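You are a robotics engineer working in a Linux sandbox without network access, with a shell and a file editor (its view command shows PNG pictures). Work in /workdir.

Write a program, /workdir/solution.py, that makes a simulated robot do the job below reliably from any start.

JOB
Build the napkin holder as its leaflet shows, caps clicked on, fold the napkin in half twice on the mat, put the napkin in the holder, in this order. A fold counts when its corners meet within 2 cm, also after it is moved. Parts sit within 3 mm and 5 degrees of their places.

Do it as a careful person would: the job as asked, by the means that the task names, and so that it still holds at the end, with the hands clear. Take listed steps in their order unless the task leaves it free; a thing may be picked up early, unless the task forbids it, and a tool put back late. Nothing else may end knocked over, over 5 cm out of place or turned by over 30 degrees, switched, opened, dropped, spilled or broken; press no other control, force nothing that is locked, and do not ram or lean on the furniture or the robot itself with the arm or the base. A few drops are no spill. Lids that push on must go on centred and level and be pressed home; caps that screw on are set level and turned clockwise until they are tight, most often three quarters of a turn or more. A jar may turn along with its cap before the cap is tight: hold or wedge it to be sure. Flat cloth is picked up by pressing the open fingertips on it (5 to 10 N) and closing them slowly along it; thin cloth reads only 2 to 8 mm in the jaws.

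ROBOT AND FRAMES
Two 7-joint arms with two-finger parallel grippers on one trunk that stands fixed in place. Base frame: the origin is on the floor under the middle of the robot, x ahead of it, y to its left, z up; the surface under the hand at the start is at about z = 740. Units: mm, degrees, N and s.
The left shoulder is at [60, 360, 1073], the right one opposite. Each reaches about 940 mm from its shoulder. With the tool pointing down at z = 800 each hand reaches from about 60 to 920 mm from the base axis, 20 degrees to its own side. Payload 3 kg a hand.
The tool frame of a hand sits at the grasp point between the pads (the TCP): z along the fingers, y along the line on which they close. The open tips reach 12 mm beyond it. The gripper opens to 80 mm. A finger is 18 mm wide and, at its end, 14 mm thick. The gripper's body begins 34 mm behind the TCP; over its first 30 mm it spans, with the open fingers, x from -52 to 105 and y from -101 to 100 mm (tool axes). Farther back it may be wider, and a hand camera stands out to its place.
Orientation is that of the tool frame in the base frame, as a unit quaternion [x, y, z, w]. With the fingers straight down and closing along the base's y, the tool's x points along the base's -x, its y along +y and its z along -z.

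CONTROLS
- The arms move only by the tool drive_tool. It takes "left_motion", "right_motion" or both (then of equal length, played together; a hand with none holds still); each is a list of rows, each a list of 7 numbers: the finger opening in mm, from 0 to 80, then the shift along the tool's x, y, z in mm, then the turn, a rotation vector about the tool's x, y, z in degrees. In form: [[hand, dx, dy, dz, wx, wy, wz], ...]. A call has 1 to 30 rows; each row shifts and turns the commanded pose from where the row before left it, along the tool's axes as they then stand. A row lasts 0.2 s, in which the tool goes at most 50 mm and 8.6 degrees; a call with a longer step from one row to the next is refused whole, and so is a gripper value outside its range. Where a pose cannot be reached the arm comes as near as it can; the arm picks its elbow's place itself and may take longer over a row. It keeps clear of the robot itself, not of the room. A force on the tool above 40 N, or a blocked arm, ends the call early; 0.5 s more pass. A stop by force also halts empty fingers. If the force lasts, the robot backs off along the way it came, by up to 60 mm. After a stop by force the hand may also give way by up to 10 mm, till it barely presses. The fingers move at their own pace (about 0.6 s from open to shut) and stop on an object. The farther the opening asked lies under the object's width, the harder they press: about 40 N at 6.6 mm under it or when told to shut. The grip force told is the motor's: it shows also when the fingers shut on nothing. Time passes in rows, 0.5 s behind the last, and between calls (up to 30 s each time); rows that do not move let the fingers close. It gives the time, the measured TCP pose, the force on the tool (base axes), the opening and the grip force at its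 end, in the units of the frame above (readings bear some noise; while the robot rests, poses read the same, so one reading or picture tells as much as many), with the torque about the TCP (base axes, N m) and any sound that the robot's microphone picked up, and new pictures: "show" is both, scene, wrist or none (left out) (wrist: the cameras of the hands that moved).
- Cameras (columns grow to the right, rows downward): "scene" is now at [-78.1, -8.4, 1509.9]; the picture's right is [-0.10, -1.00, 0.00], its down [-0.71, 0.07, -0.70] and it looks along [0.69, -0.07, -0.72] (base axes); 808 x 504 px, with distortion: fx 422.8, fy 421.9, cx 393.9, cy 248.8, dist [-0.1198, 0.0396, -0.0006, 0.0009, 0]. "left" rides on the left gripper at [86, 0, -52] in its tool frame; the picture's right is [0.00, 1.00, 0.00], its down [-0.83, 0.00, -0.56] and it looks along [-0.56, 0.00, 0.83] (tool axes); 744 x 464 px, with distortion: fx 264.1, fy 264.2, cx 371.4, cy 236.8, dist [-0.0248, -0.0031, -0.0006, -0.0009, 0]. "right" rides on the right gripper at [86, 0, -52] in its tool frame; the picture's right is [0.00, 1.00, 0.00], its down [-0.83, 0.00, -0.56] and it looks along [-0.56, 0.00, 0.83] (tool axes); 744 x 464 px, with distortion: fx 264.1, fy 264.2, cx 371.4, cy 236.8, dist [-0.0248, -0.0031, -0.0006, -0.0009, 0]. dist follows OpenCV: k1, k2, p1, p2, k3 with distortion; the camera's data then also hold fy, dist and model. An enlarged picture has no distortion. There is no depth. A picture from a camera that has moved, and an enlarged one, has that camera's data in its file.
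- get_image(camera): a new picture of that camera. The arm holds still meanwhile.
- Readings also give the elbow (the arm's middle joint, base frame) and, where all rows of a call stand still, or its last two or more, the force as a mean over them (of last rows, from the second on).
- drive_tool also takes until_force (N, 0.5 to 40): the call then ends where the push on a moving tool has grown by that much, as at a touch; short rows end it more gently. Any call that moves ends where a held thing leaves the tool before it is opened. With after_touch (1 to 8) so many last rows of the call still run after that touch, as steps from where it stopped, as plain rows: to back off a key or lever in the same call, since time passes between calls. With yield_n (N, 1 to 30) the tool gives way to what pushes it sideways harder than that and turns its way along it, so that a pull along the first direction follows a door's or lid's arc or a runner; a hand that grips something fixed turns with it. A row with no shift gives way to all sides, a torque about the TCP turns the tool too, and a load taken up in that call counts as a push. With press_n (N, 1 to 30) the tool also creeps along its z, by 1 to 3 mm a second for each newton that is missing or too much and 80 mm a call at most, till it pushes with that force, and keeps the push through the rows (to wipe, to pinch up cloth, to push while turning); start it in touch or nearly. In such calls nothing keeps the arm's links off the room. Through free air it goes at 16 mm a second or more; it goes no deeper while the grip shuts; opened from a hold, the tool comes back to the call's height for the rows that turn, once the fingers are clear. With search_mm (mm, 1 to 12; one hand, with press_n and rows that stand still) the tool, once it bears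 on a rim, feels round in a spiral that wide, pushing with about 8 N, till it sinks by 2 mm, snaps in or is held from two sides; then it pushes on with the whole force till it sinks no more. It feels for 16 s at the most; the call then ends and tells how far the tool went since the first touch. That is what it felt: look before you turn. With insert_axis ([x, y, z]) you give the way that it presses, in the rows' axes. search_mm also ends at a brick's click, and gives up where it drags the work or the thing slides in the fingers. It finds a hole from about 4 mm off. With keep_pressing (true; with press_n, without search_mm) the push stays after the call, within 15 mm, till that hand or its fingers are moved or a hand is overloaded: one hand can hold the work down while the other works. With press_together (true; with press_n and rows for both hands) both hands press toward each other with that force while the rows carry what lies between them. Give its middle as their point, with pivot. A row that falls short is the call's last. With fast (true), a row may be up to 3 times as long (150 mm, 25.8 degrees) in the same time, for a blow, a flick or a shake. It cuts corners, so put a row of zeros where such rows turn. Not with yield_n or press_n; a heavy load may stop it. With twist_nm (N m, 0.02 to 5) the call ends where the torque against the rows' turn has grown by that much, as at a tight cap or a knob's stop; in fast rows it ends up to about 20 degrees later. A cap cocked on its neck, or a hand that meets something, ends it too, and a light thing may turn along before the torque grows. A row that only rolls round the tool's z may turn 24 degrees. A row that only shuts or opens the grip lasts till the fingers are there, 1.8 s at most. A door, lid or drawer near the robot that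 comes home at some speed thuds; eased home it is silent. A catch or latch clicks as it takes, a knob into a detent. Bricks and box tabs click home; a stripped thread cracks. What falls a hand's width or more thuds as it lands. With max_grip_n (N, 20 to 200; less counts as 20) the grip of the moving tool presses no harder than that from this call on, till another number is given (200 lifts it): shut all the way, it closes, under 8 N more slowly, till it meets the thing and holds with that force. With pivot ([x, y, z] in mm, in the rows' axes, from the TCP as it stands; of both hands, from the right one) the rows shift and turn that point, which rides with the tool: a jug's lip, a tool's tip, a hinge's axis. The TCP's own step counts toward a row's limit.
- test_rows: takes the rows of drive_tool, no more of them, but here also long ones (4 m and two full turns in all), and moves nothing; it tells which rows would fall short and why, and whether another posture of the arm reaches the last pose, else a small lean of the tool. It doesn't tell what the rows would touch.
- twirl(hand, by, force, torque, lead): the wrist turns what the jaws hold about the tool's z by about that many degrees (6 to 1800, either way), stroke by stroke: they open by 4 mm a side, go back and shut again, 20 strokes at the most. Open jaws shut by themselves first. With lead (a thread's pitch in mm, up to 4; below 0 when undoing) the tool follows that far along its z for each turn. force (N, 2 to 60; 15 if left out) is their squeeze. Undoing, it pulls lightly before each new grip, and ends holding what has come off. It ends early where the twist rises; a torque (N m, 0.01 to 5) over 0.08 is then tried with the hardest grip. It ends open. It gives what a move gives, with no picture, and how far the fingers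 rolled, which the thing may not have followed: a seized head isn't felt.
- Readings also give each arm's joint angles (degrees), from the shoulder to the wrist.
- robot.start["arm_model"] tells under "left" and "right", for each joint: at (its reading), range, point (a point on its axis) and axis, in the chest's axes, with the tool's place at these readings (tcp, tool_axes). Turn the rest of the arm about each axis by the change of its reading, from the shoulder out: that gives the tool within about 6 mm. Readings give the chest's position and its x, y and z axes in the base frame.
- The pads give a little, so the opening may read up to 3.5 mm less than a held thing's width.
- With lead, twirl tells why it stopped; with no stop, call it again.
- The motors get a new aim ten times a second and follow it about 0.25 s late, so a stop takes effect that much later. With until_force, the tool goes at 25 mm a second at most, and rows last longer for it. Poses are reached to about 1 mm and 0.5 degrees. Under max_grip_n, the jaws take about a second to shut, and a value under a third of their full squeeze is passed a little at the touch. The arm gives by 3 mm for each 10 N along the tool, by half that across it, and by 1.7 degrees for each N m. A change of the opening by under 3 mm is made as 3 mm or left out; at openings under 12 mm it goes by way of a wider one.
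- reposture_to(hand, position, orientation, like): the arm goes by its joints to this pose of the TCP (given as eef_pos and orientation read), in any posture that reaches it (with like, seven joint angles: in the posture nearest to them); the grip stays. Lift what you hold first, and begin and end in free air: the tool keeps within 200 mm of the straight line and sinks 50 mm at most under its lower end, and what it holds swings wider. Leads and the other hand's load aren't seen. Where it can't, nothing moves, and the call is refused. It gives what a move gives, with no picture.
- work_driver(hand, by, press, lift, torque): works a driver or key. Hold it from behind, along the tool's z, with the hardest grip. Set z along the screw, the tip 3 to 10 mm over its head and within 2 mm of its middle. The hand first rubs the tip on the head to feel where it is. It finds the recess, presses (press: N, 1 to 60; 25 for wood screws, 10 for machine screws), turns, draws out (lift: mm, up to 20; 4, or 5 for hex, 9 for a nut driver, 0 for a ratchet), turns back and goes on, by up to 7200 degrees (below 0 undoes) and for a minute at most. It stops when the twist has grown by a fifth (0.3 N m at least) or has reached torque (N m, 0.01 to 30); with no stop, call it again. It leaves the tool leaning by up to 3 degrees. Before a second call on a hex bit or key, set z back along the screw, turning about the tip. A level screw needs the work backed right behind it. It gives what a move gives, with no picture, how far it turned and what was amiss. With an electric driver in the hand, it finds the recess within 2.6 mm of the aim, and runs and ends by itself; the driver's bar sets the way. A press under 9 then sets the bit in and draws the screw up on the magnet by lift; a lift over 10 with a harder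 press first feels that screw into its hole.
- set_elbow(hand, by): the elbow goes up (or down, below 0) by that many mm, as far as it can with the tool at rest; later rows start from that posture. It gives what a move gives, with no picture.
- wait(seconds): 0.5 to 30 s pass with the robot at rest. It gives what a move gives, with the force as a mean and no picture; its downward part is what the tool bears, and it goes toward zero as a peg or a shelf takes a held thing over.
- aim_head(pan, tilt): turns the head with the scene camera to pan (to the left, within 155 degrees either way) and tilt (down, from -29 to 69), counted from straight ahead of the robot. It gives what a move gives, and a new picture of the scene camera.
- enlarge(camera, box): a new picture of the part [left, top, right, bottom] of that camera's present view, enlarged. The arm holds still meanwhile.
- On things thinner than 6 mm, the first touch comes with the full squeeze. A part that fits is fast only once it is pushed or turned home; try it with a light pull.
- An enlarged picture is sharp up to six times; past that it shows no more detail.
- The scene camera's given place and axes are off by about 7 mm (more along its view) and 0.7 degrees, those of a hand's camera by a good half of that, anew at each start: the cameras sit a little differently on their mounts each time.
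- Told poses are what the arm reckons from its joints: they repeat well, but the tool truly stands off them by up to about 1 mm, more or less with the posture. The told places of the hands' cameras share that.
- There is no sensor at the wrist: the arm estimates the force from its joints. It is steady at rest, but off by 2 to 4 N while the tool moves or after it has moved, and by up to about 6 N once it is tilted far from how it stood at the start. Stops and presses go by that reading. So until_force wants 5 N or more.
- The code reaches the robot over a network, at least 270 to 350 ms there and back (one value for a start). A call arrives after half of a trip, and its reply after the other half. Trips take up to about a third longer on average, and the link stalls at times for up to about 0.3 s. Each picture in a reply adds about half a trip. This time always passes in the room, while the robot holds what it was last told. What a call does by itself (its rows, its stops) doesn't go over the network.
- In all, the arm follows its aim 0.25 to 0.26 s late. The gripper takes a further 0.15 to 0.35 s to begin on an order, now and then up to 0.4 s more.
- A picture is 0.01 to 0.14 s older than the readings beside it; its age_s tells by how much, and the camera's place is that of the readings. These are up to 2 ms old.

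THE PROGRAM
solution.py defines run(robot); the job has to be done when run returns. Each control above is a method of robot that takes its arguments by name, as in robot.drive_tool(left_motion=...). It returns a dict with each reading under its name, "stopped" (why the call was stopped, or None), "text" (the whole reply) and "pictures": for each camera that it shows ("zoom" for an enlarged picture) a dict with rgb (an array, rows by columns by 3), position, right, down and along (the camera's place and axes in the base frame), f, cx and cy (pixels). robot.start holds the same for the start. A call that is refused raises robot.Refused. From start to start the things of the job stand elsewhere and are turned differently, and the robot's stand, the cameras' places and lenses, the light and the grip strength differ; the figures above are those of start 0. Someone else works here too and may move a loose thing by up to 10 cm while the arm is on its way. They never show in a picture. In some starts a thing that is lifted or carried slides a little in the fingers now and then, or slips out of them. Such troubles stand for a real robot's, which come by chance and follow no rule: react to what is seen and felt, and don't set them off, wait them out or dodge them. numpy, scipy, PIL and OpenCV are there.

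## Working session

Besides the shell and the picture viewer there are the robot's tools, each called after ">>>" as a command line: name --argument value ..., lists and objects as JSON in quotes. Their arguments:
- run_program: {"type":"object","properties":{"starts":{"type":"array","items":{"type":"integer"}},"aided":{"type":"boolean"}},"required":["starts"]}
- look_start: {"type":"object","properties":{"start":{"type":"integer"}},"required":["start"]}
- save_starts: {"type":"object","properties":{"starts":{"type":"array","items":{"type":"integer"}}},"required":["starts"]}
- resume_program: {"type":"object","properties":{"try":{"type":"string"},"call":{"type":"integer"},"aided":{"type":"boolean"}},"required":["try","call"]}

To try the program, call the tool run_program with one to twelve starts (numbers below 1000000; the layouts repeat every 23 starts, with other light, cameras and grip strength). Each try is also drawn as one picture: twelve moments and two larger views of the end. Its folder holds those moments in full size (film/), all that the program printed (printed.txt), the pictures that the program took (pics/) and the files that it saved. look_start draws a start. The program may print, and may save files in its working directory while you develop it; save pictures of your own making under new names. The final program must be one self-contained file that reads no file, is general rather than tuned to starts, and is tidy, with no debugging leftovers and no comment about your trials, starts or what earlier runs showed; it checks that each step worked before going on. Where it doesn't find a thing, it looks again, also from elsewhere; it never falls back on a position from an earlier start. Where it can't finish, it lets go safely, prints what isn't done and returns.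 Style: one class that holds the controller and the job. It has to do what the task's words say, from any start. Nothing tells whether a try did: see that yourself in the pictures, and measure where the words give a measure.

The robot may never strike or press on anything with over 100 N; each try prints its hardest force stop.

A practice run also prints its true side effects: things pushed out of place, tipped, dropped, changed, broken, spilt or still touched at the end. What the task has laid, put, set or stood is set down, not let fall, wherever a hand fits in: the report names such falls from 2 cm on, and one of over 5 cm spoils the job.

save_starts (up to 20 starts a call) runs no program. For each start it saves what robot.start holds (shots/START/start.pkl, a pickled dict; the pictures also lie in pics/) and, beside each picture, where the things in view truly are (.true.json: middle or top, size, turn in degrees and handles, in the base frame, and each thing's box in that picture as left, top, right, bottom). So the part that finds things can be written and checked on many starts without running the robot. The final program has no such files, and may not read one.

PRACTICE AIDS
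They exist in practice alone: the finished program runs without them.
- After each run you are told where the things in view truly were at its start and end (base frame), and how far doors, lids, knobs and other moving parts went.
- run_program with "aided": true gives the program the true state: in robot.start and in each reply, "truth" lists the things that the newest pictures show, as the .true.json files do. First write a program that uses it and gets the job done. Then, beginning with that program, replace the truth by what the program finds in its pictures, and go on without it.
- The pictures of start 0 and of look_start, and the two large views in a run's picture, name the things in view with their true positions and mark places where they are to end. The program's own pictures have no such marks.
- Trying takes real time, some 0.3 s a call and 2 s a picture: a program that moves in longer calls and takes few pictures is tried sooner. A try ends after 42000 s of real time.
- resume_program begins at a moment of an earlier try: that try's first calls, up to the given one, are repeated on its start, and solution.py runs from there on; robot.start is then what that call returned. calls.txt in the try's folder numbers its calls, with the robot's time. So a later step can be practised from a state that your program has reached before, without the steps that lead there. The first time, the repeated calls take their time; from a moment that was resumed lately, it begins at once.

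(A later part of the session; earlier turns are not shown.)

```bash
cd /workdir; ls; wc -l src/*.py; cat src/00_head.py src/10_geo.py src/20_cam.py
```

```text
__pycache__
dev
dev.sh
fallback1.py
mk.sh
pics
runs
shots
solution.py
src
src_bak_ctx_a
src_bak_ctx_b
src_bak_ctx_c
src_old1
src_old2
start0
tools
v
    39 src/00_head.py
   127 src/10_geo.py
    91 src/20_cam.py
   246 src/25_models.py
   234 src/27_find.py
   137 src/28_arm.py
   415 src/30_job.py
   294 src/32_build.py
   372 src/34_napkin.py
    25 src/39_run.py
  1980 total
"""Builds the napkin holder, folds the napkin twice on the mat and lays it in the holder."""
import contextlib
import functools
import itertools

import cv2
import numpy as np
from scipy import ndimage
from scipy.spatial.transform import Rotation

HANDS = ('left', 'right')
SIDE = {'left': 1, 'right': -1}
DOWN = np.diag([-1.0, 1.0, -1.0])
TABLE, TABLE_FRONT, MAT_HALF = 740.0, 285.0, 205.0

# The kit, in mm. Heights count from the underside of each part.
BASE_HALF, FLOOR, POST_AT, POST_HALF, POST_TOP, PEG_TOP = 123.0, 8.0, 110.1, 12.0, 48.0, 56.0
PANEL_HALF, PANEL_THICK, PANEL_HIGH, RACK_FLOOR = 103.0, 6.0, 39.0, 4.0
CAP_RADIUS, CAP_SIDE, CAP_HIGH = 10.8, 11.0, 20.0

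# Colours as (log R/B, log G*G/(R*B)), once the camera's cast is taken out.
COLOURS = {'table': (-0.09, 0.31), 'wood': (0.61, 0.17), 'mat': (0.60, -0.08),
           'blue': (-0.27, 0.13), 'white': (0.05, 0.01), 'check': (-0.18, -0.09)}

# The arms: limits of reach and wrist turn, and heights of the TCP.
MOST_STRETCH, MOST_TWIST = 705.0, 146.0
TRAVEL, HOVER = 900.0, 835.0

# How far inside the napkin's sides the hands gather one layer, gather two, and hold a crease: on the open side of
# its first fold, and on any other. Each hand then draws a crease of several layers outward by TAUT.
GATHERING, HOLDING, TAUT = ((16.0, 16.0), (12.0, 3.0)), (12.0, 17.0), 3.0
NAPKIN, CREASE_DEPTH, DRAW = 336.0, 11.0, 34.0

# The hands lay the hanging napkin down along a path of (ahead, height). It starts shallow, so that the free edges
# trail instead of tucking under. A low drag at the end draws the layers even. The cloth then covers SPAN ahead.
DRAG = ((24, 16), (3, 16), (0, 19))
MAT_PATH = ((255, 178), (238, 161), (180, 145), (140, 124), (92, 86), (50, 48), (34, 22)) + DRAG
HOLDER_PATH = ((140, 185), (162, 178), (158, 162), (118, 146), (86, 120), (54, 84), (28, 46), (14, 22), (3, 16), (0, 19))
SPAN = (-15, 152)


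# ---------------------------------------------------------------- geometry

def vec(*values):
    return np.array(values, float)


def at(point, z):
    """The place above or below a point at height z."""
    return vec(point[0], point[1], z)


def norm(v):
    return np.sqrt(np.square(v).sum(-1))


def unit(v):
    return v / np.maximum(norm(v), 1e-9)[..., None]


def heading(degrees):
    """The level unit vector that points at this angle."""
    return vec(np.cos(np.radians(degrees)), np.sin(np.radians(degrees)), 0)


def bearing(v):
    return np.degrees(np.arctan2(v[1], v[0]))


def wrap(degrees, period=360):
    return (degrees + period / 2) % period - period / 2


def turn(rotvec):
    return cv2.Rodrigues(np.radians(vec(*rotvec)))[0]


def rotvec_of(axes):
    return np.degrees(Rotation.from_matrix(axes).as_rotvec())


def spin(degrees):
    c, s, _ = heading(degrees)
    return np.array([[c, -s, 0], [s, c, 0], [0, 0, 1]])


def frame(origin, axes=np.eye(3)):
    """A 4 x 4 pose."""
    pose = np.eye(4)
    pose[:3, :3], pose[:3, 3] = axes, origin
    return pose


def inverse(pose):
    return frame(-pose[:3, :3].T @ pose[:3, 3], pose[:3, :3].T)


def apply(pose, points):
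    return np.asarray(points, float) @ pose[:3, :3].T + pose[:3, 3]


def nudged(pose, step):
    """The pose, shifted by step[:3] and turned by step[3:] in its own axes."""
    return pose @ frame(step[:3], turn(step[3:]))


def yaw_of(pose):
    return bearing(pose[:, 0])


def tool(point, yaw, lean=0.0, toward=0.0):
    """A tool pose with the fingers down. At yaw 0 the camera is on the robot's side;
    the fingers lean by `lean` degrees toward the bearing `toward`."""
    return frame(point, turn(lean * heading(toward - 90)) @ spin(yaw) @ DOWN)


def yaw_and_lean(pose):
    """Splits a tool pose's orientation into its yaw and the rotation vector of its lean."""
    axis = vec(pose[1, 2], -pose[0, 2], 0)
    lean = unit(axis) * np.degrees(np.arctan2(norm(axis), -pose[2, 2]))
    return yaw_of(turn(-lean) @ pose[:3, :3] @ DOWN), lean


def shifted(pose, shift):
    return frame(pose[:3, 3] + shift, pose[:3, :3])


def raised(pose, z):
    return frame(at(pose[:3, 3], z), pose[:3, :3])


def slide(middle, shift, angle):
    """Motions that shift a thing and turn it about its middle, from none to the whole in eight steps.
    Most of the shift to the side comes late."""
    return [frame(middle + shift * (t, t ** 3, t), spin(angle * t)) @ frame(-middle) for t in np.linspace(0, 1, 9)]


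def box(pose, x, y, z):
    """A box that spans these intervals in the given frame: its middle's pose and half sizes."""
    spans = np.array([x, y, z], float)
    return pose @ frame(spans.mean(1)), np.abs(spans[:, 1] - spans[:, 0]) / 2


def moved_boxes(pose, boxes):
    return [(pose @ middle, half) for middle, half in boxes]


def distance_to_boxes(boxes, points):
    """Signed distance from each point to the nearest box."""
    nearest = np.full(len(points), np.inf)
    for middle, half in boxes:
        excess = np.abs((points - middle[:3, 3]) @ middle[:3, :3]) - half
        nearest = np.minimum(nearest, norm(np.maximum(excess, 0)) + np.minimum(excess.max(1), 0))
    return nearest


def hidden(boxes, eye, points):
    """Whether a box stands between the eye and each point."""
    blocked = np.zeros(len(points), bool)
    for middle, half in boxes:
        start = (eye - middle[:3, 3]) @ middle[:3, :3]
        ray = (points - eye) @ middle[:3, :3] + 1e-9
        one, other = (-half - start) / ray, (half - start) / ray
        enter, leave = np.minimum(one, other).max(1), np.maximum(one, other).min(1)
        blocked |= (enter < leave) & (enter < 1) & (leave > 0)
    return blocked


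# ---------------------------------------------------------------- pictures

def camera_pose(picture):
    axes = np.c_[picture['right'], picture['down'], picture['along']]
    return frame(picture['position'], Rotation.from_matrix(axes).as_matrix())


def project(view, points, camera=None):
    """Pixels of base-frame points; points outside the lens's field get pixels far off."""
    local = apply(inverse(view['camera'] if camera is None else camera), points)
    depth = np.maximum(local[..., 2], 1e-3)
    x, y = local[..., 0] / depth, local[..., 1] / depth
    r2 = np.minimum(x * x + y * y, 4.0)
    k1, k2, p1, p2, k3 = view.get('dist', np.zeros(5))
    radial = 1 + r2 * (k1 + r2 * (k2 + r2 * k3))
    u = x * radial + 2 * p1 * x * y + p2 * (r2 + 2 * x * x)
    v = y * radial + 2 * p2 * x * y + p1 * (r2 + 2 * y * y)
    pixels = np.stack([view['f'] * u + view['cx'], view.get('fy', view['f']) * v + view['cy']], -1) - 0.5
    return np.where(r2[..., None] < 4.0, pixels, -1e4)


def inside(view, pixels, margin=0):
    height, width = view['rgb'].shape[:2]
    return ((pixels >= margin) & (pixels <= vec(width - 1, height - 1) - margin)).all(-1)


def sample(image, pixels):
    """Bilinear samples of an image at a two-dimensional array of pixels."""
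    return cv2.remap(image, pixels.astype(np.float32), None, cv2.INTER_LINEAR, borderMode=cv2.BORDER_REPLICATE)


def tints(rgb):
    """Per pixel: log R/B, log G*G/(R*B) and the log of the brightness."""
    red, green, blue = cv2.split(np.log(cv2.GaussianBlur(rgb.astype(np.float32), (0, 0), 0.7) + 4))
    return cv2.merge([red - blue, 2 * green - red - blue, (red + green + blue) / 3])


def colour_cast(tint, cast):
    """Improves a guess of the camera's colour cast by the table's colour, if enough of it shows."""
    colours = tint[::4, ::4, :2].reshape(-1, 2) - COLOURS['table']
    for radius in (0.25, 0.12, 0.08):
        table = norm((colours - cast) * (1, 1.6)) < radius
        if table.mean() < 0.08:
            break
        cast = np.median(colours[table], axis=0)
    return cast


def has_colour(tint, *names):
    """Where the nearest of the known colours is one of these."""
    distances = np.stack([norm(tint[..., :2] - np.float32(c)) for c in COLOURS.values()], -1)
    return np.isin(distances.argmin(-1), [list(COLOURS).index(name) for name in names])


def plan(view, z, middle, half, step):
    """The view as seen from straight above, for things at height z:
    the places of its cells, their tints, and which of them the camera sees."""
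    xs, ys = (np.arange(m - h, m + h, step) for m, h in zip(middle, np.broadcast_to(half, 2)))
    places = np.stack(np.broadcast_arrays(xs[:, None], ys[None], z), -1)
    pixels = project(view, places)
    seen = inside(view, pixels, 2) & (sample(view['covered'], pixels) < 0.5)
    return places, sample(view['tint'], pixels), seen


def masked(view, boxes):
    """The view without the part of the picture that these boxes fill."""
    mask = view['covered'].copy()
    grid = np.array(list(itertools.product(np.linspace(-1, 1, 9), repeat=3)))
    for middle, half in boxes:
        pixels = project(view, apply(middle, grid * half))
        pixels = pixels[pixels[:, 0] > -1e4]
        if len(pixels):
            cv2.fillConvexPoly(mask, cv2.convexHull(pixels.astype(np.int32)), 1)
    return dict(view, covered=mask)


def peaks(score, least, apart):
    """Indices of the local maxima above a threshold, best first."""
    found = np.argwhere((score == ndimage.maximum_filter(score, 5)) & (score > least))
    kept = []
    for index in sorted(map(tuple, found), key=lambda i: -score[i]):
        if all(norm(np.subtract(index, other)) > apart for other in kept):
            kept.append(index)
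    return kept


def distinct(poses, apart):
    """The poses without those that lie close to an earlier one."""
    return [pose for k, pose in enumerate(poses) if all(norm(pose[:2, 3] - other[:2, 3]) > apart for other in poses[:k])]
```

```bash
cd /workdir; cat src/25_models.py src/27_find.py
```

```text
# ---------------------------------------------------------------- shapes

def finger_boxes(opening):
    gap = opening / 2
    return [box(np.eye(4), x, (side * gap, side * (gap + thick)), z) for side in (1, -1)
            for x, thick, z in (((-9, 9), 14, (2, 12)), ((-10, 10), 20, (-13, 2)), ((-11, 11), 26, (-34, -13)))]


def hand_boxes(opening):
    """Fingers, body, camera and wrist in the tool's frame."""
    origin = np.eye(4)
    camera = frame((90, 0, -63), turn((0, -34, 0)))
    return finger_boxes(opening) + [
        box(origin, (-22, 22), (-101, 101), (-60, -34)), box(origin, (-32, 32), (-104, 104), (-100, -60)),
        box(origin, (-52, 0), (-18, 18), (-80, -41)), box(camera, (-15, 15), (-22, 22), (-14, 14)),
        box(origin, (0, 85), (-15, 15), (-95, -62)), box(origin, (-46, 46), (-46, 46), (-260, -100))]


def grown(boxes, margin):
    return [(middle, half + margin) for middle, half in boxes]


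ENDS = (np.eye(4), frame((0, 0, 0), spin(180)))
ON_ITS_SIDE = frame((-CAP_HIGH / 2, 0, CAP_RADIUS), turn((0, 90, 0)))


def post_frame(corner):
    """A post's place on the holder, with x and y pointing outward."""
    return frame((0, 0, 0), spin(90 * corner)) @ frame((POST_AT, POST_AT, 0))


def slot_frame(side):
    """Where a seated panel stands on the holder, with x along it."""
    return frame((0, 0, 0), spin(90 * side)) @ frame((POST_AT, 0, FLOOR), spin(90))


def prism_edges(pose, corners, bottom, top):
    ring = list(zip(corners, corners[1:] + corners[:1]))
    edges = [((*a, z), (*b, z)) for a, b in ring for z in (bottom, top)] + [((*a, bottom), (*a, top)) for a in corners]
    return [apply(pose, edge) for edge in edges]


def rectangle(x, y):
    return [(x, y), (-x, y), (-x, -y), (x, -y)]


def panel_box(pose):
    return box(pose, (-PANEL_HALF, PANEL_HALF), (-PANEL_THICK / 2, PANEL_THICK / 2), (0, PANEL_HIGH))


def cap_box(pose):
    return box(pose, (-CAP_RADIUS, CAP_RADIUS), (-CAP_RADIUS, CAP_RADIUS), (0, CAP_HIGH))


def cap_frame(corner):
    return post_frame(corner) @ frame((0, 0, POST_TOP))


def holder_boxes():
    boxes = [box(np.eye(4), (-BASE_HALF, BASE_HALF), (-BASE_HALF, BASE_HALF), (0, FLOOR))]
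    for corner in range(4):
        boxes += [box(post_frame(corner), x, y, (0, POST_TOP)) for x, y in (
            ((-6, 12), (-6, 12)), ((-12, 0), (3.5, 12)), ((3.5, 12), (-12, 0)), ((-12, -3.5), (-12, -3.5)))]
        boxes.append(box(post_frame(corner), (-2.7, 2.7), (-2.7, 2.7), (0, PEG_TOP)))
    return boxes


def edge_outline(edges, solids, covers=()):
    """An outline function for straight edges: eye -> visible points and their directions."""
    points, directions = [], []
    for a, b in edges:
        length = norm(b - a)
        count = max(1, round(length ** 0.7 / 1.3))
        points += [a + (b - a) * t for t in np.linspace(1.5, length - 1.5, count + 2)[1:-1] / length]
        directions += [unit(b - a)] * count
    points, directions = np.array(points), np.array(directions)
    blockers = grown(solids, -0.15) + list(covers)

    def outline(eye):
        visible = ~hidden(blockers, eye, points)
        return points[visible], directions[visible]
    return outline


def holder_outline(sides=(), corners=()):
    """The holder's edges that show with panels on these sides and caps on these corners."""
    post = [(12, 12), (-12, 12), (-12, 3.5), (-6, 3.5), (-6, -3.5), (-12, -3.5),
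            (-12, -12), (-3.5, -12), (-3.5, -6), (3.5, -6), (3.5, -12), (12, -12)]
    edges, inner = [], POST_AT - POST_HALF
    for k in range(4):
        edges += [edge for edge in prism_edges(post_frame(k), post, FLOOR, POST_TOP) if edge[:, 2].max() > FLOOR]
        side = frame((0, 0, 0), spin(90 * k))
        edges += [apply(side, [(BASE_HALF, -half, z), (BASE_HALF, half, z)]) for half, z in ((BASE_HALF, 0), (inner, FLOOR))]
    for k, y in itertools.product(sides, (-PANEL_THICK / 2, PANEL_THICK / 2)):
        edges.append(apply(slot_frame(k), [(-inner, y, PANEL_HIGH + 0.01), (inner, y, PANEL_HIGH + 0.01)]))
    covers = grown([panel_box(slot_frame(k)) for k in sides], (0.7, 0.7, 0)) + [cap_box(cap_frame(k)) for k in corners]
    return edge_outline(edges, holder_boxes(), covers)


def panel_outline(whole=False):
    """The edges of a panel's top face, or of all of it; the short ones count four times."""
    edges = prism_edges(np.eye(4), rectangle(PANEL_HALF, PANEL_THICK / 2), 0, PANEL_HIGH)
    edges = [edge for edge in edges if whole or edge[:, 2].min() > 0]
    return edge_outline(edges + [edge for edge in edges if norm(edge[1] - edge[0]) < 10] * 3, [panel_box(np.eye(4))])


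def pad_outline(opening):
    """The tip and the back of the dark pads, on the camera's side of the fingers."""
    edges = []
    for side in (1, -1):
        corner = vec(8.9, side * (opening / 2 + 9.3), 9.2)
        edges += [np.array([corner, corner - (0, 0, 14)]), np.array([corner, corner - (0, side * 9, 0)])] * 6
    return edge_outline(edges, [])


def cap_outline(eye):
    """A cap's silhouette: a short cylinder under a dome."""
    rings = [(CAP_RADIUS, z) for z in np.linspace(0, CAP_SIDE, 5)[:-1]]
    rings += [(CAP_RADIUS * c, CAP_SIDE + (CAP_HIGH - CAP_SIDE) * s) for c, s, _ in map(heading, range(0, 91, 6))]
    circle = np.array([heading(a) for a in range(0, 360, 6)])
    points = np.concatenate([circle * radius + (0, 0, z) for radius, z in rings])
    axes = Rotation.align_vectors([unit(vec(0, 0, 10) - eye)], [(0, 0, 1)])[0].as_matrix()
    local = (points - eye) @ axes
    hull = points[cv2.convexHull(np.float32(local[:, :2] / local[:, 2:] * 1000), returnPoints=False)[:, 0]]
    hull = np.vstack([hull, hull[:1]])
    along = np.r_[0, np.cumsum(norm(np.diff(hull, axis=0)))]
    even = np.stack([np.interp(np.linspace(0, along[-1], 61)[:-1], along, hull[:, k]) for k in range(3)], -1)
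    return even, unit(np.roll(even, -1, 0) - np.roll(even, 1, 0))


def lying_cap_outline(eye):
    """The silhouette of a cap on its side, in a frame on the ground with x toward the dome."""
    points, directions = cap_outline(apply(inverse(ON_ITS_SIDE), eye))
    return apply(ON_ITS_SIDE, points), directions @ ON_ITS_SIDE[:3, :3].T


# ---------------------------------------------------------------- fitting shapes to pictures

def edge_profiles(view, outline, pose, reach):
    """Along the normals of a shape's visible outline: how sharply the colour changes within `reach` pixels.
    `pose` is the shape's place in the camera's frame."""
    points, directions = outline(inverse(pose)[:3, 3])
    pixels = project(view, apply(pose, points), np.eye(4))
    tangents = project(view, apply(pose, points + 0.5 * directions), np.eye(4)) - pixels
    usable = inside(view, pixels, 4) & (norm(tangents) > 0.05) & (norm(tangents) < 10)
    usable[usable] = view['covered'][tuple(np.round(pixels[usable, ::-1]).astype(int).T)] < 0.5
    points, pixels, tangents = points[usable], pixels[usable], unit(tangents[usable])
    normals = tangents[:, ::-1] * (1, -1)
    offsets = np.arange(-reach, reach + 0.1, 0.5)
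    if not len(points):
        return points, pixels, normals, offsets, np.zeros((0, len(offsets)))
    lines = pixels[:, None] + normals[:, None] * np.r_[-reach - 0.5, offsets, reach + 0.5][:, None]
    colours = sum(sample(view['smooth'], lines + tangents[:, None] * k) for k in (-1, 0, 1)) / 3
    return points, pixels, normals, offsets, norm(colours[:, 2:] - colours[:, :-2])


def normal_shifts(view, place, params, points, normals):
    """How far each point moves along its normal, in pixels, per unit of each parameter."""
    here = project(view, apply(place(view, params), points), np.eye(4))
    return np.stack([((project(view, apply(place(view, params + step), points), np.eye(4)) - here) * normals).sum(1) / 0.01
                     for step in np.eye(len(params)) * 0.01], -1)


def sweep(view, outline, place, params, spans):
    """The best of a grid of parameters within the spans, by the edges that the outline then lies on.
    Of equally good ones, the nearest."""
    points, _, normals, offsets, edges = edge_profiles(view, outline, place(view, params), 40)
    if len(points) < 10:
        return params
    edges = ndimage.maximum_filter1d(np.tanh(edges / 15), 3, axis=1)
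    shifts = normal_shifts(view, place, params, points, normals)
    counts = np.clip(np.ceil(spans * np.percentile(np.abs(shifts), 80, axis=0) / 2), 0, 8).astype(int)
    grid = np.array(list(itertools.product(*(np.linspace(-s, s, 2 * n + 1) * (n > 0) for s, n in zip(spans, counts)))))
    index = np.clip(np.round((grid @ shifts.T - offsets[0]) * 2), 0, len(offsets) - 1).astype(int)
    return params + grid[(edges[np.arange(len(points)), index].sum(1) - 0.6 * norm(grid / (spans + 1e-6))).argmax()]


def fit(sightings, params, prior, spread):
    """Moves outlines onto the edges in pictures. A sighting is (view, outline, place), where place(view, params)
    gives the outline's pose in the camera's frame; the parameters are expected within `spread` of `prior`.
    Returns the parameters and, for the worst sighting, the share of its outline that lies on an edge."""
    params, spread = np.array(params, float), np.array(spread, float)
    for width in (3, 2.5, 2, 1.5, 1.2, 1, 1, 1):
        rows, targets, support = [np.diag(1 / spread)], [(prior - params) / spread], []
        for view, outline, place in sightings:
            points, _, normals, offsets, edges = edge_profiles(view, outline, place(view, params), np.ceil(2 * width) + 1)
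            if len(points) < 10:
                return params, 0.0
            crest = np.zeros_like(edges)
            crest[:, 1:-1] = edges[:, 1:-1] * (edges[:, 1:-1] >= np.maximum(edges[:, :-2], edges[:, 2:]))
            best = np.clip((np.sqrt(crest) * np.exp(-(offsets / width) ** 2 / 4)).argmax(1), 1, len(offsets) - 2)
            before, top, after = (edges[np.arange(len(best)), best + k] for k in (-1, 0, 1))
            offset = offsets[best] + np.clip(0.25 * (after - before) / (2 * top - before - after + 1e-6), -0.5, 0.5)
            weight = np.clip((top - 4) / 10, 0, 1) / (1 + (2 * offset / width) ** 2)
            rows.append(normal_shifts(view, place, params, points, normals) * weight[:, None])
            targets.append(offset * weight)
            support.append(np.mean((top > 5) & (np.abs(offset) < 1.2)))
        params = params + np.linalg.lstsq(np.vstack(rows), np.concatenate(targets), rcond=None)[0]
    return params, min(support)


def upright(params):
    """The pose of a thing that stands level: x, y, z and yaw."""
    return frame(params[:3], spin(params[3]))


def levelled(pose, z):
    return frame(at(pose[:3, 3], z), spin(yaw_of(pose)))


def track(view, outline, pose, spans, tilt=0.0):
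    """Finds a thing near this pose, within these spans of x, y, z and yaw in its own axes.
    Returns its pose and the share of its outline that the picture bears out."""
    def place(view, step):
        return inverse(view['camera']) @ nudged(pose, step)
    spans = vec(*spans[:3], 0, 0, spans[3])
    step = sweep(view, outline, place, np.zeros(6), spans)
    step = sweep(view, outline, place, step, spans / 3)
    spread = spans / 2 + (0, 0, 0, tilt, tilt, 0) + 1e-3
    step, support = fit([(view, outline, place)], step, step * (1, 1, 0, 0, 0, 1), spread)
    return nudged(pose, step), support


def calibrate(view, holder, outline):
    """Where a hand's camera truly sits, from a view of the holder that also shows the pads.
    Returns the correction to the camera's pose, the holder's pose and the support."""
    def on_holder(view, params):
        return inverse(nudged(view['camera'], params[:6])) @ upright(params[6:])

    def on_tool(view, params):
        return inverse(nudged(view['camera'], params[:6])) @ view['tool']

    def guess(xy):
        shift = at(xy, TABLE - holder[2, 3])
        return np.r_[shift @ view['camera'][:3, :3], 0, 0, 0, holder[:3, 3] + shift, yaw_of(holder)]

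    holder, _ = track(view, outline, holder, (20, 20, 16, 4))
    bare, pads, fits = dict(view, covered=view['covered'] * 0), pad_outline(view['opening']), []
    for ahead in (0, -9, 9):
        params = guess(sweep(bare, pads, lambda view, xy: on_tool(view, guess(xy)), vec(ahead, 0), vec(7, 11)))
        fits.append(fit([(view, outline, on_holder), (bare, pads, on_tool)], params, np.r_[np.zeros(6), params[6:]],
                        (4, 4, 8, 0.5, 0.5, 0.5, 20, 20, 2, 5)))
    params, support = max(fits, key=lambda pair: pair[1])
    return params[:6], upright(params[6:]), support


# ---------------------------------------------------------------- finding things

def bar_kernel(length, width, yaw, step, offset=(0, 0), radius=None):
    """A filter that averages over a turned rectangle of a plan."""
    cells = np.arange(-round((radius or length * 0.75) / step), round((radius or length * 0.75) / step) + 1) * step
    local = np.stack(np.broadcast_arrays(cells[:, None], cells[None]), -1) @ spin(yaw)[:2, :2] - offset
    weight = np.clip((vec(length, width) / 2 - np.abs(local)) / step + 0.5, 0, 1).prod(-1)
    return np.float32(weight / weight.sum())


def smooth(image, kernel):
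    return cv2.filter2D(np.float32(image), -1, kernel, borderType=cv2.BORDER_CONSTANT)


def find_square(places, within, around, side, yaws, least):
    """The pose of the square on a plan that gathers most of one score within it and of another around it."""
    step, best = norm(places[1, 0] - places[0, 0]), (least, None)
    for yaw in yaws:
        inner, outer = (bar_kernel(size, size, yaw, step, radius=0.85 * side) for size in (side, side + 40))
        ring = np.maximum(outer - inner * outer.max() / inner.max(), 0)
        score = smooth(within, inner) + smooth(around, ring / ring.sum())
        index = np.unravel_index(score.argmax(), score.shape)
        best = max(best, (score[index], frame(at(places[index], TABLE), spin(yaw))), key=lambda pair: pair[0])
    return best[1]


def find_holder(view):
    """The wooden square of the holder's base, roughly, or None."""
    places, tint, seen = plan(view, TABLE + FLOOR, (600, -100), (330, 620), 5)
    wood, ground = has_colour(tint, 'wood') & seen, has_colour(tint, 'table', 'mat') & seen
    return find_square(places, wood * 1.0 - ground, ground * 0.5 - wood, 2 * BASE_HALF, range(-45, 45, 3), 0.35)


def find_mat(view):
    """The mat, which the napkin may cover in part, or None."""
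    places, tint, seen = plan(view, TABLE, (700, 200), (380, 560), 4)
    mat, table = has_colour(tint, 'mat') & seen, has_colour(tint, 'table') & seen
    return find_square(places, mat * 2.0 - table, table * 0.5 - mat, 2 * MAT_HALF, range(-6, 7, 2), 0.4)


def napkin_plan(view, middle, half, ground=TABLE):
    """The places of a plan of the view, which of them the napkin covers, and which of them are seen."""
    places, tint, seen = plan(view, ground + 2, middle, half, 1.5)
    labels, count = ndimage.label(ndimage.binary_opening(has_colour(tint, 'white', 'check', 'blue') & seen, iterations=3))
    checks = np.bincount(labels[has_colour(tint, 'check')], minlength=count + 2)[1:]
    return places, ndimage.binary_fill_holes(labels == 1 + checks.argmax()) & (checks.max() > 200), seen


def sides_of(corners):
    return zip(corners, np.roll(corners, -1, 0))


def has_sides(corners, short, long):
    lengths = sorted(norm(b - a) for a, b in sides_of(corners))
    return np.abs(vec(*lengths) - (short, short, long, long)).max() < 20


def find_napkin(view, middle, half):
    """The four corners of the napkin's outline, counterclockwise, and the share of its rim that lies on
    straight sides between them. None if the view doesn't show all four sides."""
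    places, cloth, seen = napkin_plan(view, middle, half)
    rim = places[cloth & ~ndimage.binary_erosion(cloth) & ndimage.binary_erosion(seen, iterations=6)]
    if len(rim) < 100:
        return None
    corners = np.c_[cv2.boxPoints(cv2.minAreaRect(np.float32(rim[:, :2]))), np.full(4, TABLE)]
    for tolerance in (25, 12, 6, 4):
        lines, straight = [], np.zeros(len(rim), bool)
        for a, b in sides_of(corners):
            along, aside, _ = apply(inverse(frame(a, spin(bearing(b - a)))), rim).T
            straight |= np.abs(aside) < tolerance
            near = rim[(np.abs(aside) < tolerance) & (along > tolerance) & (along < norm(b - a) - tolerance)]
            if len(near) < 15:
                return None
            dx, dy, x, y = cv2.fitLine(np.float32(near[:, :2]), cv2.DIST_L1, 0, 0.01, 0.01).ravel()
            lines.append(np.cross((x, y, 1), (dx, dy, 0)))
        meetings = np.cross(np.roll(lines, 1, 0), lines)
        corners[:, :2] = meetings[:, :2] / meetings[:, 2:]
    return corners, straight.mean()


def napkin_lies_at(view, corners):
    """Whether each side of the napkin that lies near a hand's camera is where these corners put it."""
    places, cloth, seen = napkin_plan(view, corners.mean(0)[:2], 260)
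    depths = np.array([(places - a) @ heading(bearing(b - a) + 90) for a, b in sides_of(corners)])
    depth = depths.min(0)
    local = apply(inverse(frame(at(view['tool'][:3, 3], TABLE), spin(yaw_of(view['tool'])))), places)
    band = seen & (np.abs(depth) > 7) & (np.abs(depth) < 19) & (norm(local) < 200) & (local[..., 0] > -90)
    sides = [band & (depths.argmin(0) == side) for side in range(4)]
    return all(np.mean(cloth[side] == (depth[side] > 0)) > 0.72 for side in sides if side.sum() > 500)


def cloth_at(view, place, xs, ys):
    """Whether the napkin shows at each point of a grid in a frame on the table. Where the view is covered,
    it is taken to lie on the frame's negative x side."""
    pixels = project(view, apply(place, np.stack(np.broadcast_arrays(xs[:, None], ys[None], 1.5), -1)))
    return np.where(sample(view['covered'], pixels) > 0.5, xs[:, None] < 0, has_colour(sample(view['tint'], pixels), 'white', 'check', 'blue'))


def edge_offset(view, place, reach):
    """How far along a frame's x axis the napkin's edge lies, if it is within this reach. Else None."""
    xs = np.arange(reach, -reach, -0.5)
    cloth = cloth_at(view, place, xs, np.arange(-10, 11, 2))
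    agreement = np.cumsum(1 - 2 * cloth, axis=0) + cloth.sum(0)
    clear = (agreement.max(0) > 0.85 * len(xs)) & cloth[-4] & ~cloth[4]
    return np.median(xs[agreement.argmax(0)][clear]) - 0.25 if clear.mean() > 0.5 else None


def grain_runs_along_x(view, holder):
    cells = np.arange(-80.0, 81, 2)
    floor = apply(holder, np.stack(np.broadcast_arrays(cells[:, None], cells[None], FLOOR), -1))
    shade = cv2.GaussianBlur(sample(view['tint'], project(view, floor))[..., 2], (0, 0), 1.5)
    return np.abs(np.diff(shade.mean(0))).mean() > np.abs(np.diff(shade.mean(1))).mean()


def find_panels(view, colour, middle, half):
    """Rough poses of the panels of one colour that stand in the rack: long, thin, bright strips."""
    step = 1.5
    places, tint, seen = plan(view, TABLE + RACK_FLOOR + PANEL_HIGH, middle, half, step)
    light = np.exp(tint[..., 2] - np.median(tint[..., 2][seen])) if seen.any() else seen * 0.0
    image = np.float32(np.where(has_colour(tint, colour), light, 0.4 * np.minimum(light, 1.2)) * seen)
    size = max(image.shape)
    best, best_yaw = np.zeros(image.shape, np.float32), np.zeros(image.shape)
    for yaw in np.arange(-90, 90, 1.5):
        to_turned = cv2.getRotationMatrix2D((image.shape[1] / 2, image.shape[0] / 2), -yaw, 1)
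        to_turned[:, 2] += (size - vec(*image.shape[::-1])) / 2
        turned = cv2.blur(cv2.warpAffine(image, to_turned, (size, size)), (3, 1))
        ridge = np.clip(turned - np.maximum(np.roll(turned, 5, 1), np.roll(turned, -5, 1)), -0.2, 0.5)
        quarter = cv2.blur(ridge, (1, 33))
        score = cv2.blur(ridge, (1, 137)) / 2 + np.min([np.roll(quarter, k, 0) for k in (-50, -17, 17, 50)], 0) / 2
        score = cv2.warpAffine(score, to_turned, image.shape[::-1], flags=cv2.INTER_LINEAR | cv2.WARP_INVERSE_MAP)
        best_yaw[score > best] = yaw
        best = np.maximum(best, score)
    found = []
    for index in peaks(best, 0.16, 4):
        pose = frame(at(places[index], TABLE + RACK_FLOOR), spin(best_yaw[index]))
        if all(np.any(np.abs(apply(inverse(other), pose[:3, 3])[:2]) > (150, 22)) for other in found):
            found.append(pose)
    return found


def coloured_volumes(views, colour, middle):
    """The clouds of places that show this colour from every side that they are seen from, largest first."""
    grid = at(middle, TABLE) + np.stack(np.mgrid[-260:260:4, -260:260:4, -40:110:4], -1)
    votes = np.zeros(grid.shape[:3])
    for view in views:
        pixels = project(view, grid.reshape(len(grid), -1, 3))
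        coloured = ndimage.binary_closing(has_colour(view['tint'], colour), iterations=5)
        seen = inside(view, pixels) & (sample(view['covered'], pixels) < 0.5)
        votes += (seen * np.where(sample(np.float32(coloured), pixels) > 0.3, 1, -9)).reshape(votes.shape)
    labels, _ = ndimage.label(votes > 1)
    sizes = np.bincount(labels.ravel())[1:]
    return [grid[labels == k + 1] for k in np.argsort(-sizes)[:6] if sizes[k] > 200]


def find_fallen_panel(views, colour, middle):
    """The pose of a panel however it lies, from views of it from several sides, or None."""
    outline, best = panel_outline(whole=True), (0.6, None)
    for cloud in coloured_volumes(views, colour, middle):
        along = np.linalg.eigh(np.cov(cloud.T))[1][:, -1]
        ends = np.percentile((cloud - cloud.mean(0)) @ along, (1, 99))
        if not 130 < ends[1] - ends[0] < 280:
            continue
        axes = spin(bearing(along)) @ turn((0, -np.degrees(np.arcsin(along[2])), 0))
        for roll, shift in itertools.product(range(-90, 90, 22), {ends[0] + 100, ends[1] - 100}):
            guess = frame(cloud.mean(0) + shift * along, axes @ turn((roll, 0, 0)))

            def place(view, step):
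                return inverse(view['camera']) @ nudged(guess, step) @ frame((0, 0, -PANEL_HIGH / 2))
            step = np.zeros(6)
            for _ in range(2):
                step, support = fit([(view, outline, place) for view in views], step, step, (10, 10, 10, 10, 3, 3))
            best = max(best, (support, nudged(guess, step)), key=lambda pair: pair[0])
    if best[1] is None:
        return None
    flat = abs(best[1][2, 1]) > 0.7
    upside_down = scarf_is_low(views, best[1]) if flat and colour == 'blue' else best[1][2, 2] < 0
    return best[1] @ frame((0, 0, 0), turn((180 * upside_down, 0, 0))) @ frame((0, 0, -PANEL_HIGH / 2))


def scarf_is_low(views, middle):
    """Whether the penguin's red scarf shows below the middle of the lettered panel that lies at this pose."""
    face = np.sign(middle[2, 1]) * PANEL_THICK / 2
    patch = apply(middle, [[(x, face, z) for x in range(-7, 8)] for z in (-8, -7, -6, -5, 5, 6, 7, 8)])
    redness = sum(sample(view['tint'], project(view, patch)) @ (1, -1, 0) for view in views)
    return redness[:4].sum() > redness[4:].sum()


def find_caps(view, middle, half):
    """Rough places of round white things of a cap's size on the table."""
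    step = 1.5
    places, tint, seen = plan(view, TABLE + CAP_HIGH / 2, middle, half, step)
    white = has_colour(tint, 'white', 'check') & seen
    cells = np.arange(-16, 17) * step
    radius = np.hypot(cells[:, None], cells[None])
    core, ring = np.float32(radius < 9), np.float32((radius > 16) & (radius < 22))
    score = smooth(white, core / core.sum()) - smooth(white | ~seen, ring / ring.sum())
    score = cv2.GaussianBlur(score, (0, 0), 1.5)
    return [places[index] for index in peaks(score, 0.4, 18 / step)]


def find_leaflet(view, beyond):
    """The foot of what stands behind the work, as a frame with x pointing away from the robot, or None."""
    step = 2
    places, tint, seen = plan(view, TABLE, (beyond[0] + 170, beyond[1]), (170, 200), step)
    standing = ndimage.minimum_filter1d(~has_colour(tint, 'table', 'mat') & seen, 25, axis=0, origin=-12)
    first = standing.argmax(0)
    columns = np.flatnonzero(standing.any(0) & has_colour(tint[first - 4, np.arange(len(first))], 'table') & (first > 4))
    feet = places[first[columns], columns]
    if len(feet) < 30:
        return None
    feet = feet[np.abs(feet[:, 0] - np.median(feet[:, 0])) < 6]
    if len(feet) < 20:
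        return None
    slope = np.clip(np.polyfit(feet[:, 1], feet[:, 0], 1)[0], -0.05, 0.05)
    return frame(feet.mean(0), spin(-np.degrees(slope)))


def panel_colour(view, pose):
    """Whether the top of the panel at this pose is blue or white; None if neither."""
    strip = apply(pose, [[(x, 0, PANEL_HIGH) for x in np.linspace(-95, 95, 40)]])
    pixels = project(view, strip)
    seen = inside(view, pixels, 2) & (sample(view['covered'], pixels) < 0.5)
    tint = sample(view['tint'], pixels)[seen]
    return next((name for name in ('blue', 'white') if len(tint) > 8 and has_colour(tint, name).mean() > 0.6), None)


def stands_out_white(view, pose):
    """How much whiter it is within a cap's outline than just around it."""
    rim = project(view, apply(pose, cap_outline(apply(inverse(pose), view['camera'][:3, 3]))[0]))
    rings = rim.mean(0) + (rim - rim.mean(0)) * vec(0.3, 0.7, 1.3, 1.5)[:, None, None]
    white = has_colour(sample(view['tint'], rings), 'white', 'check')
    return white[:2].mean() - white[2:].mean() if inside(view, rim).all() else 0.0
```

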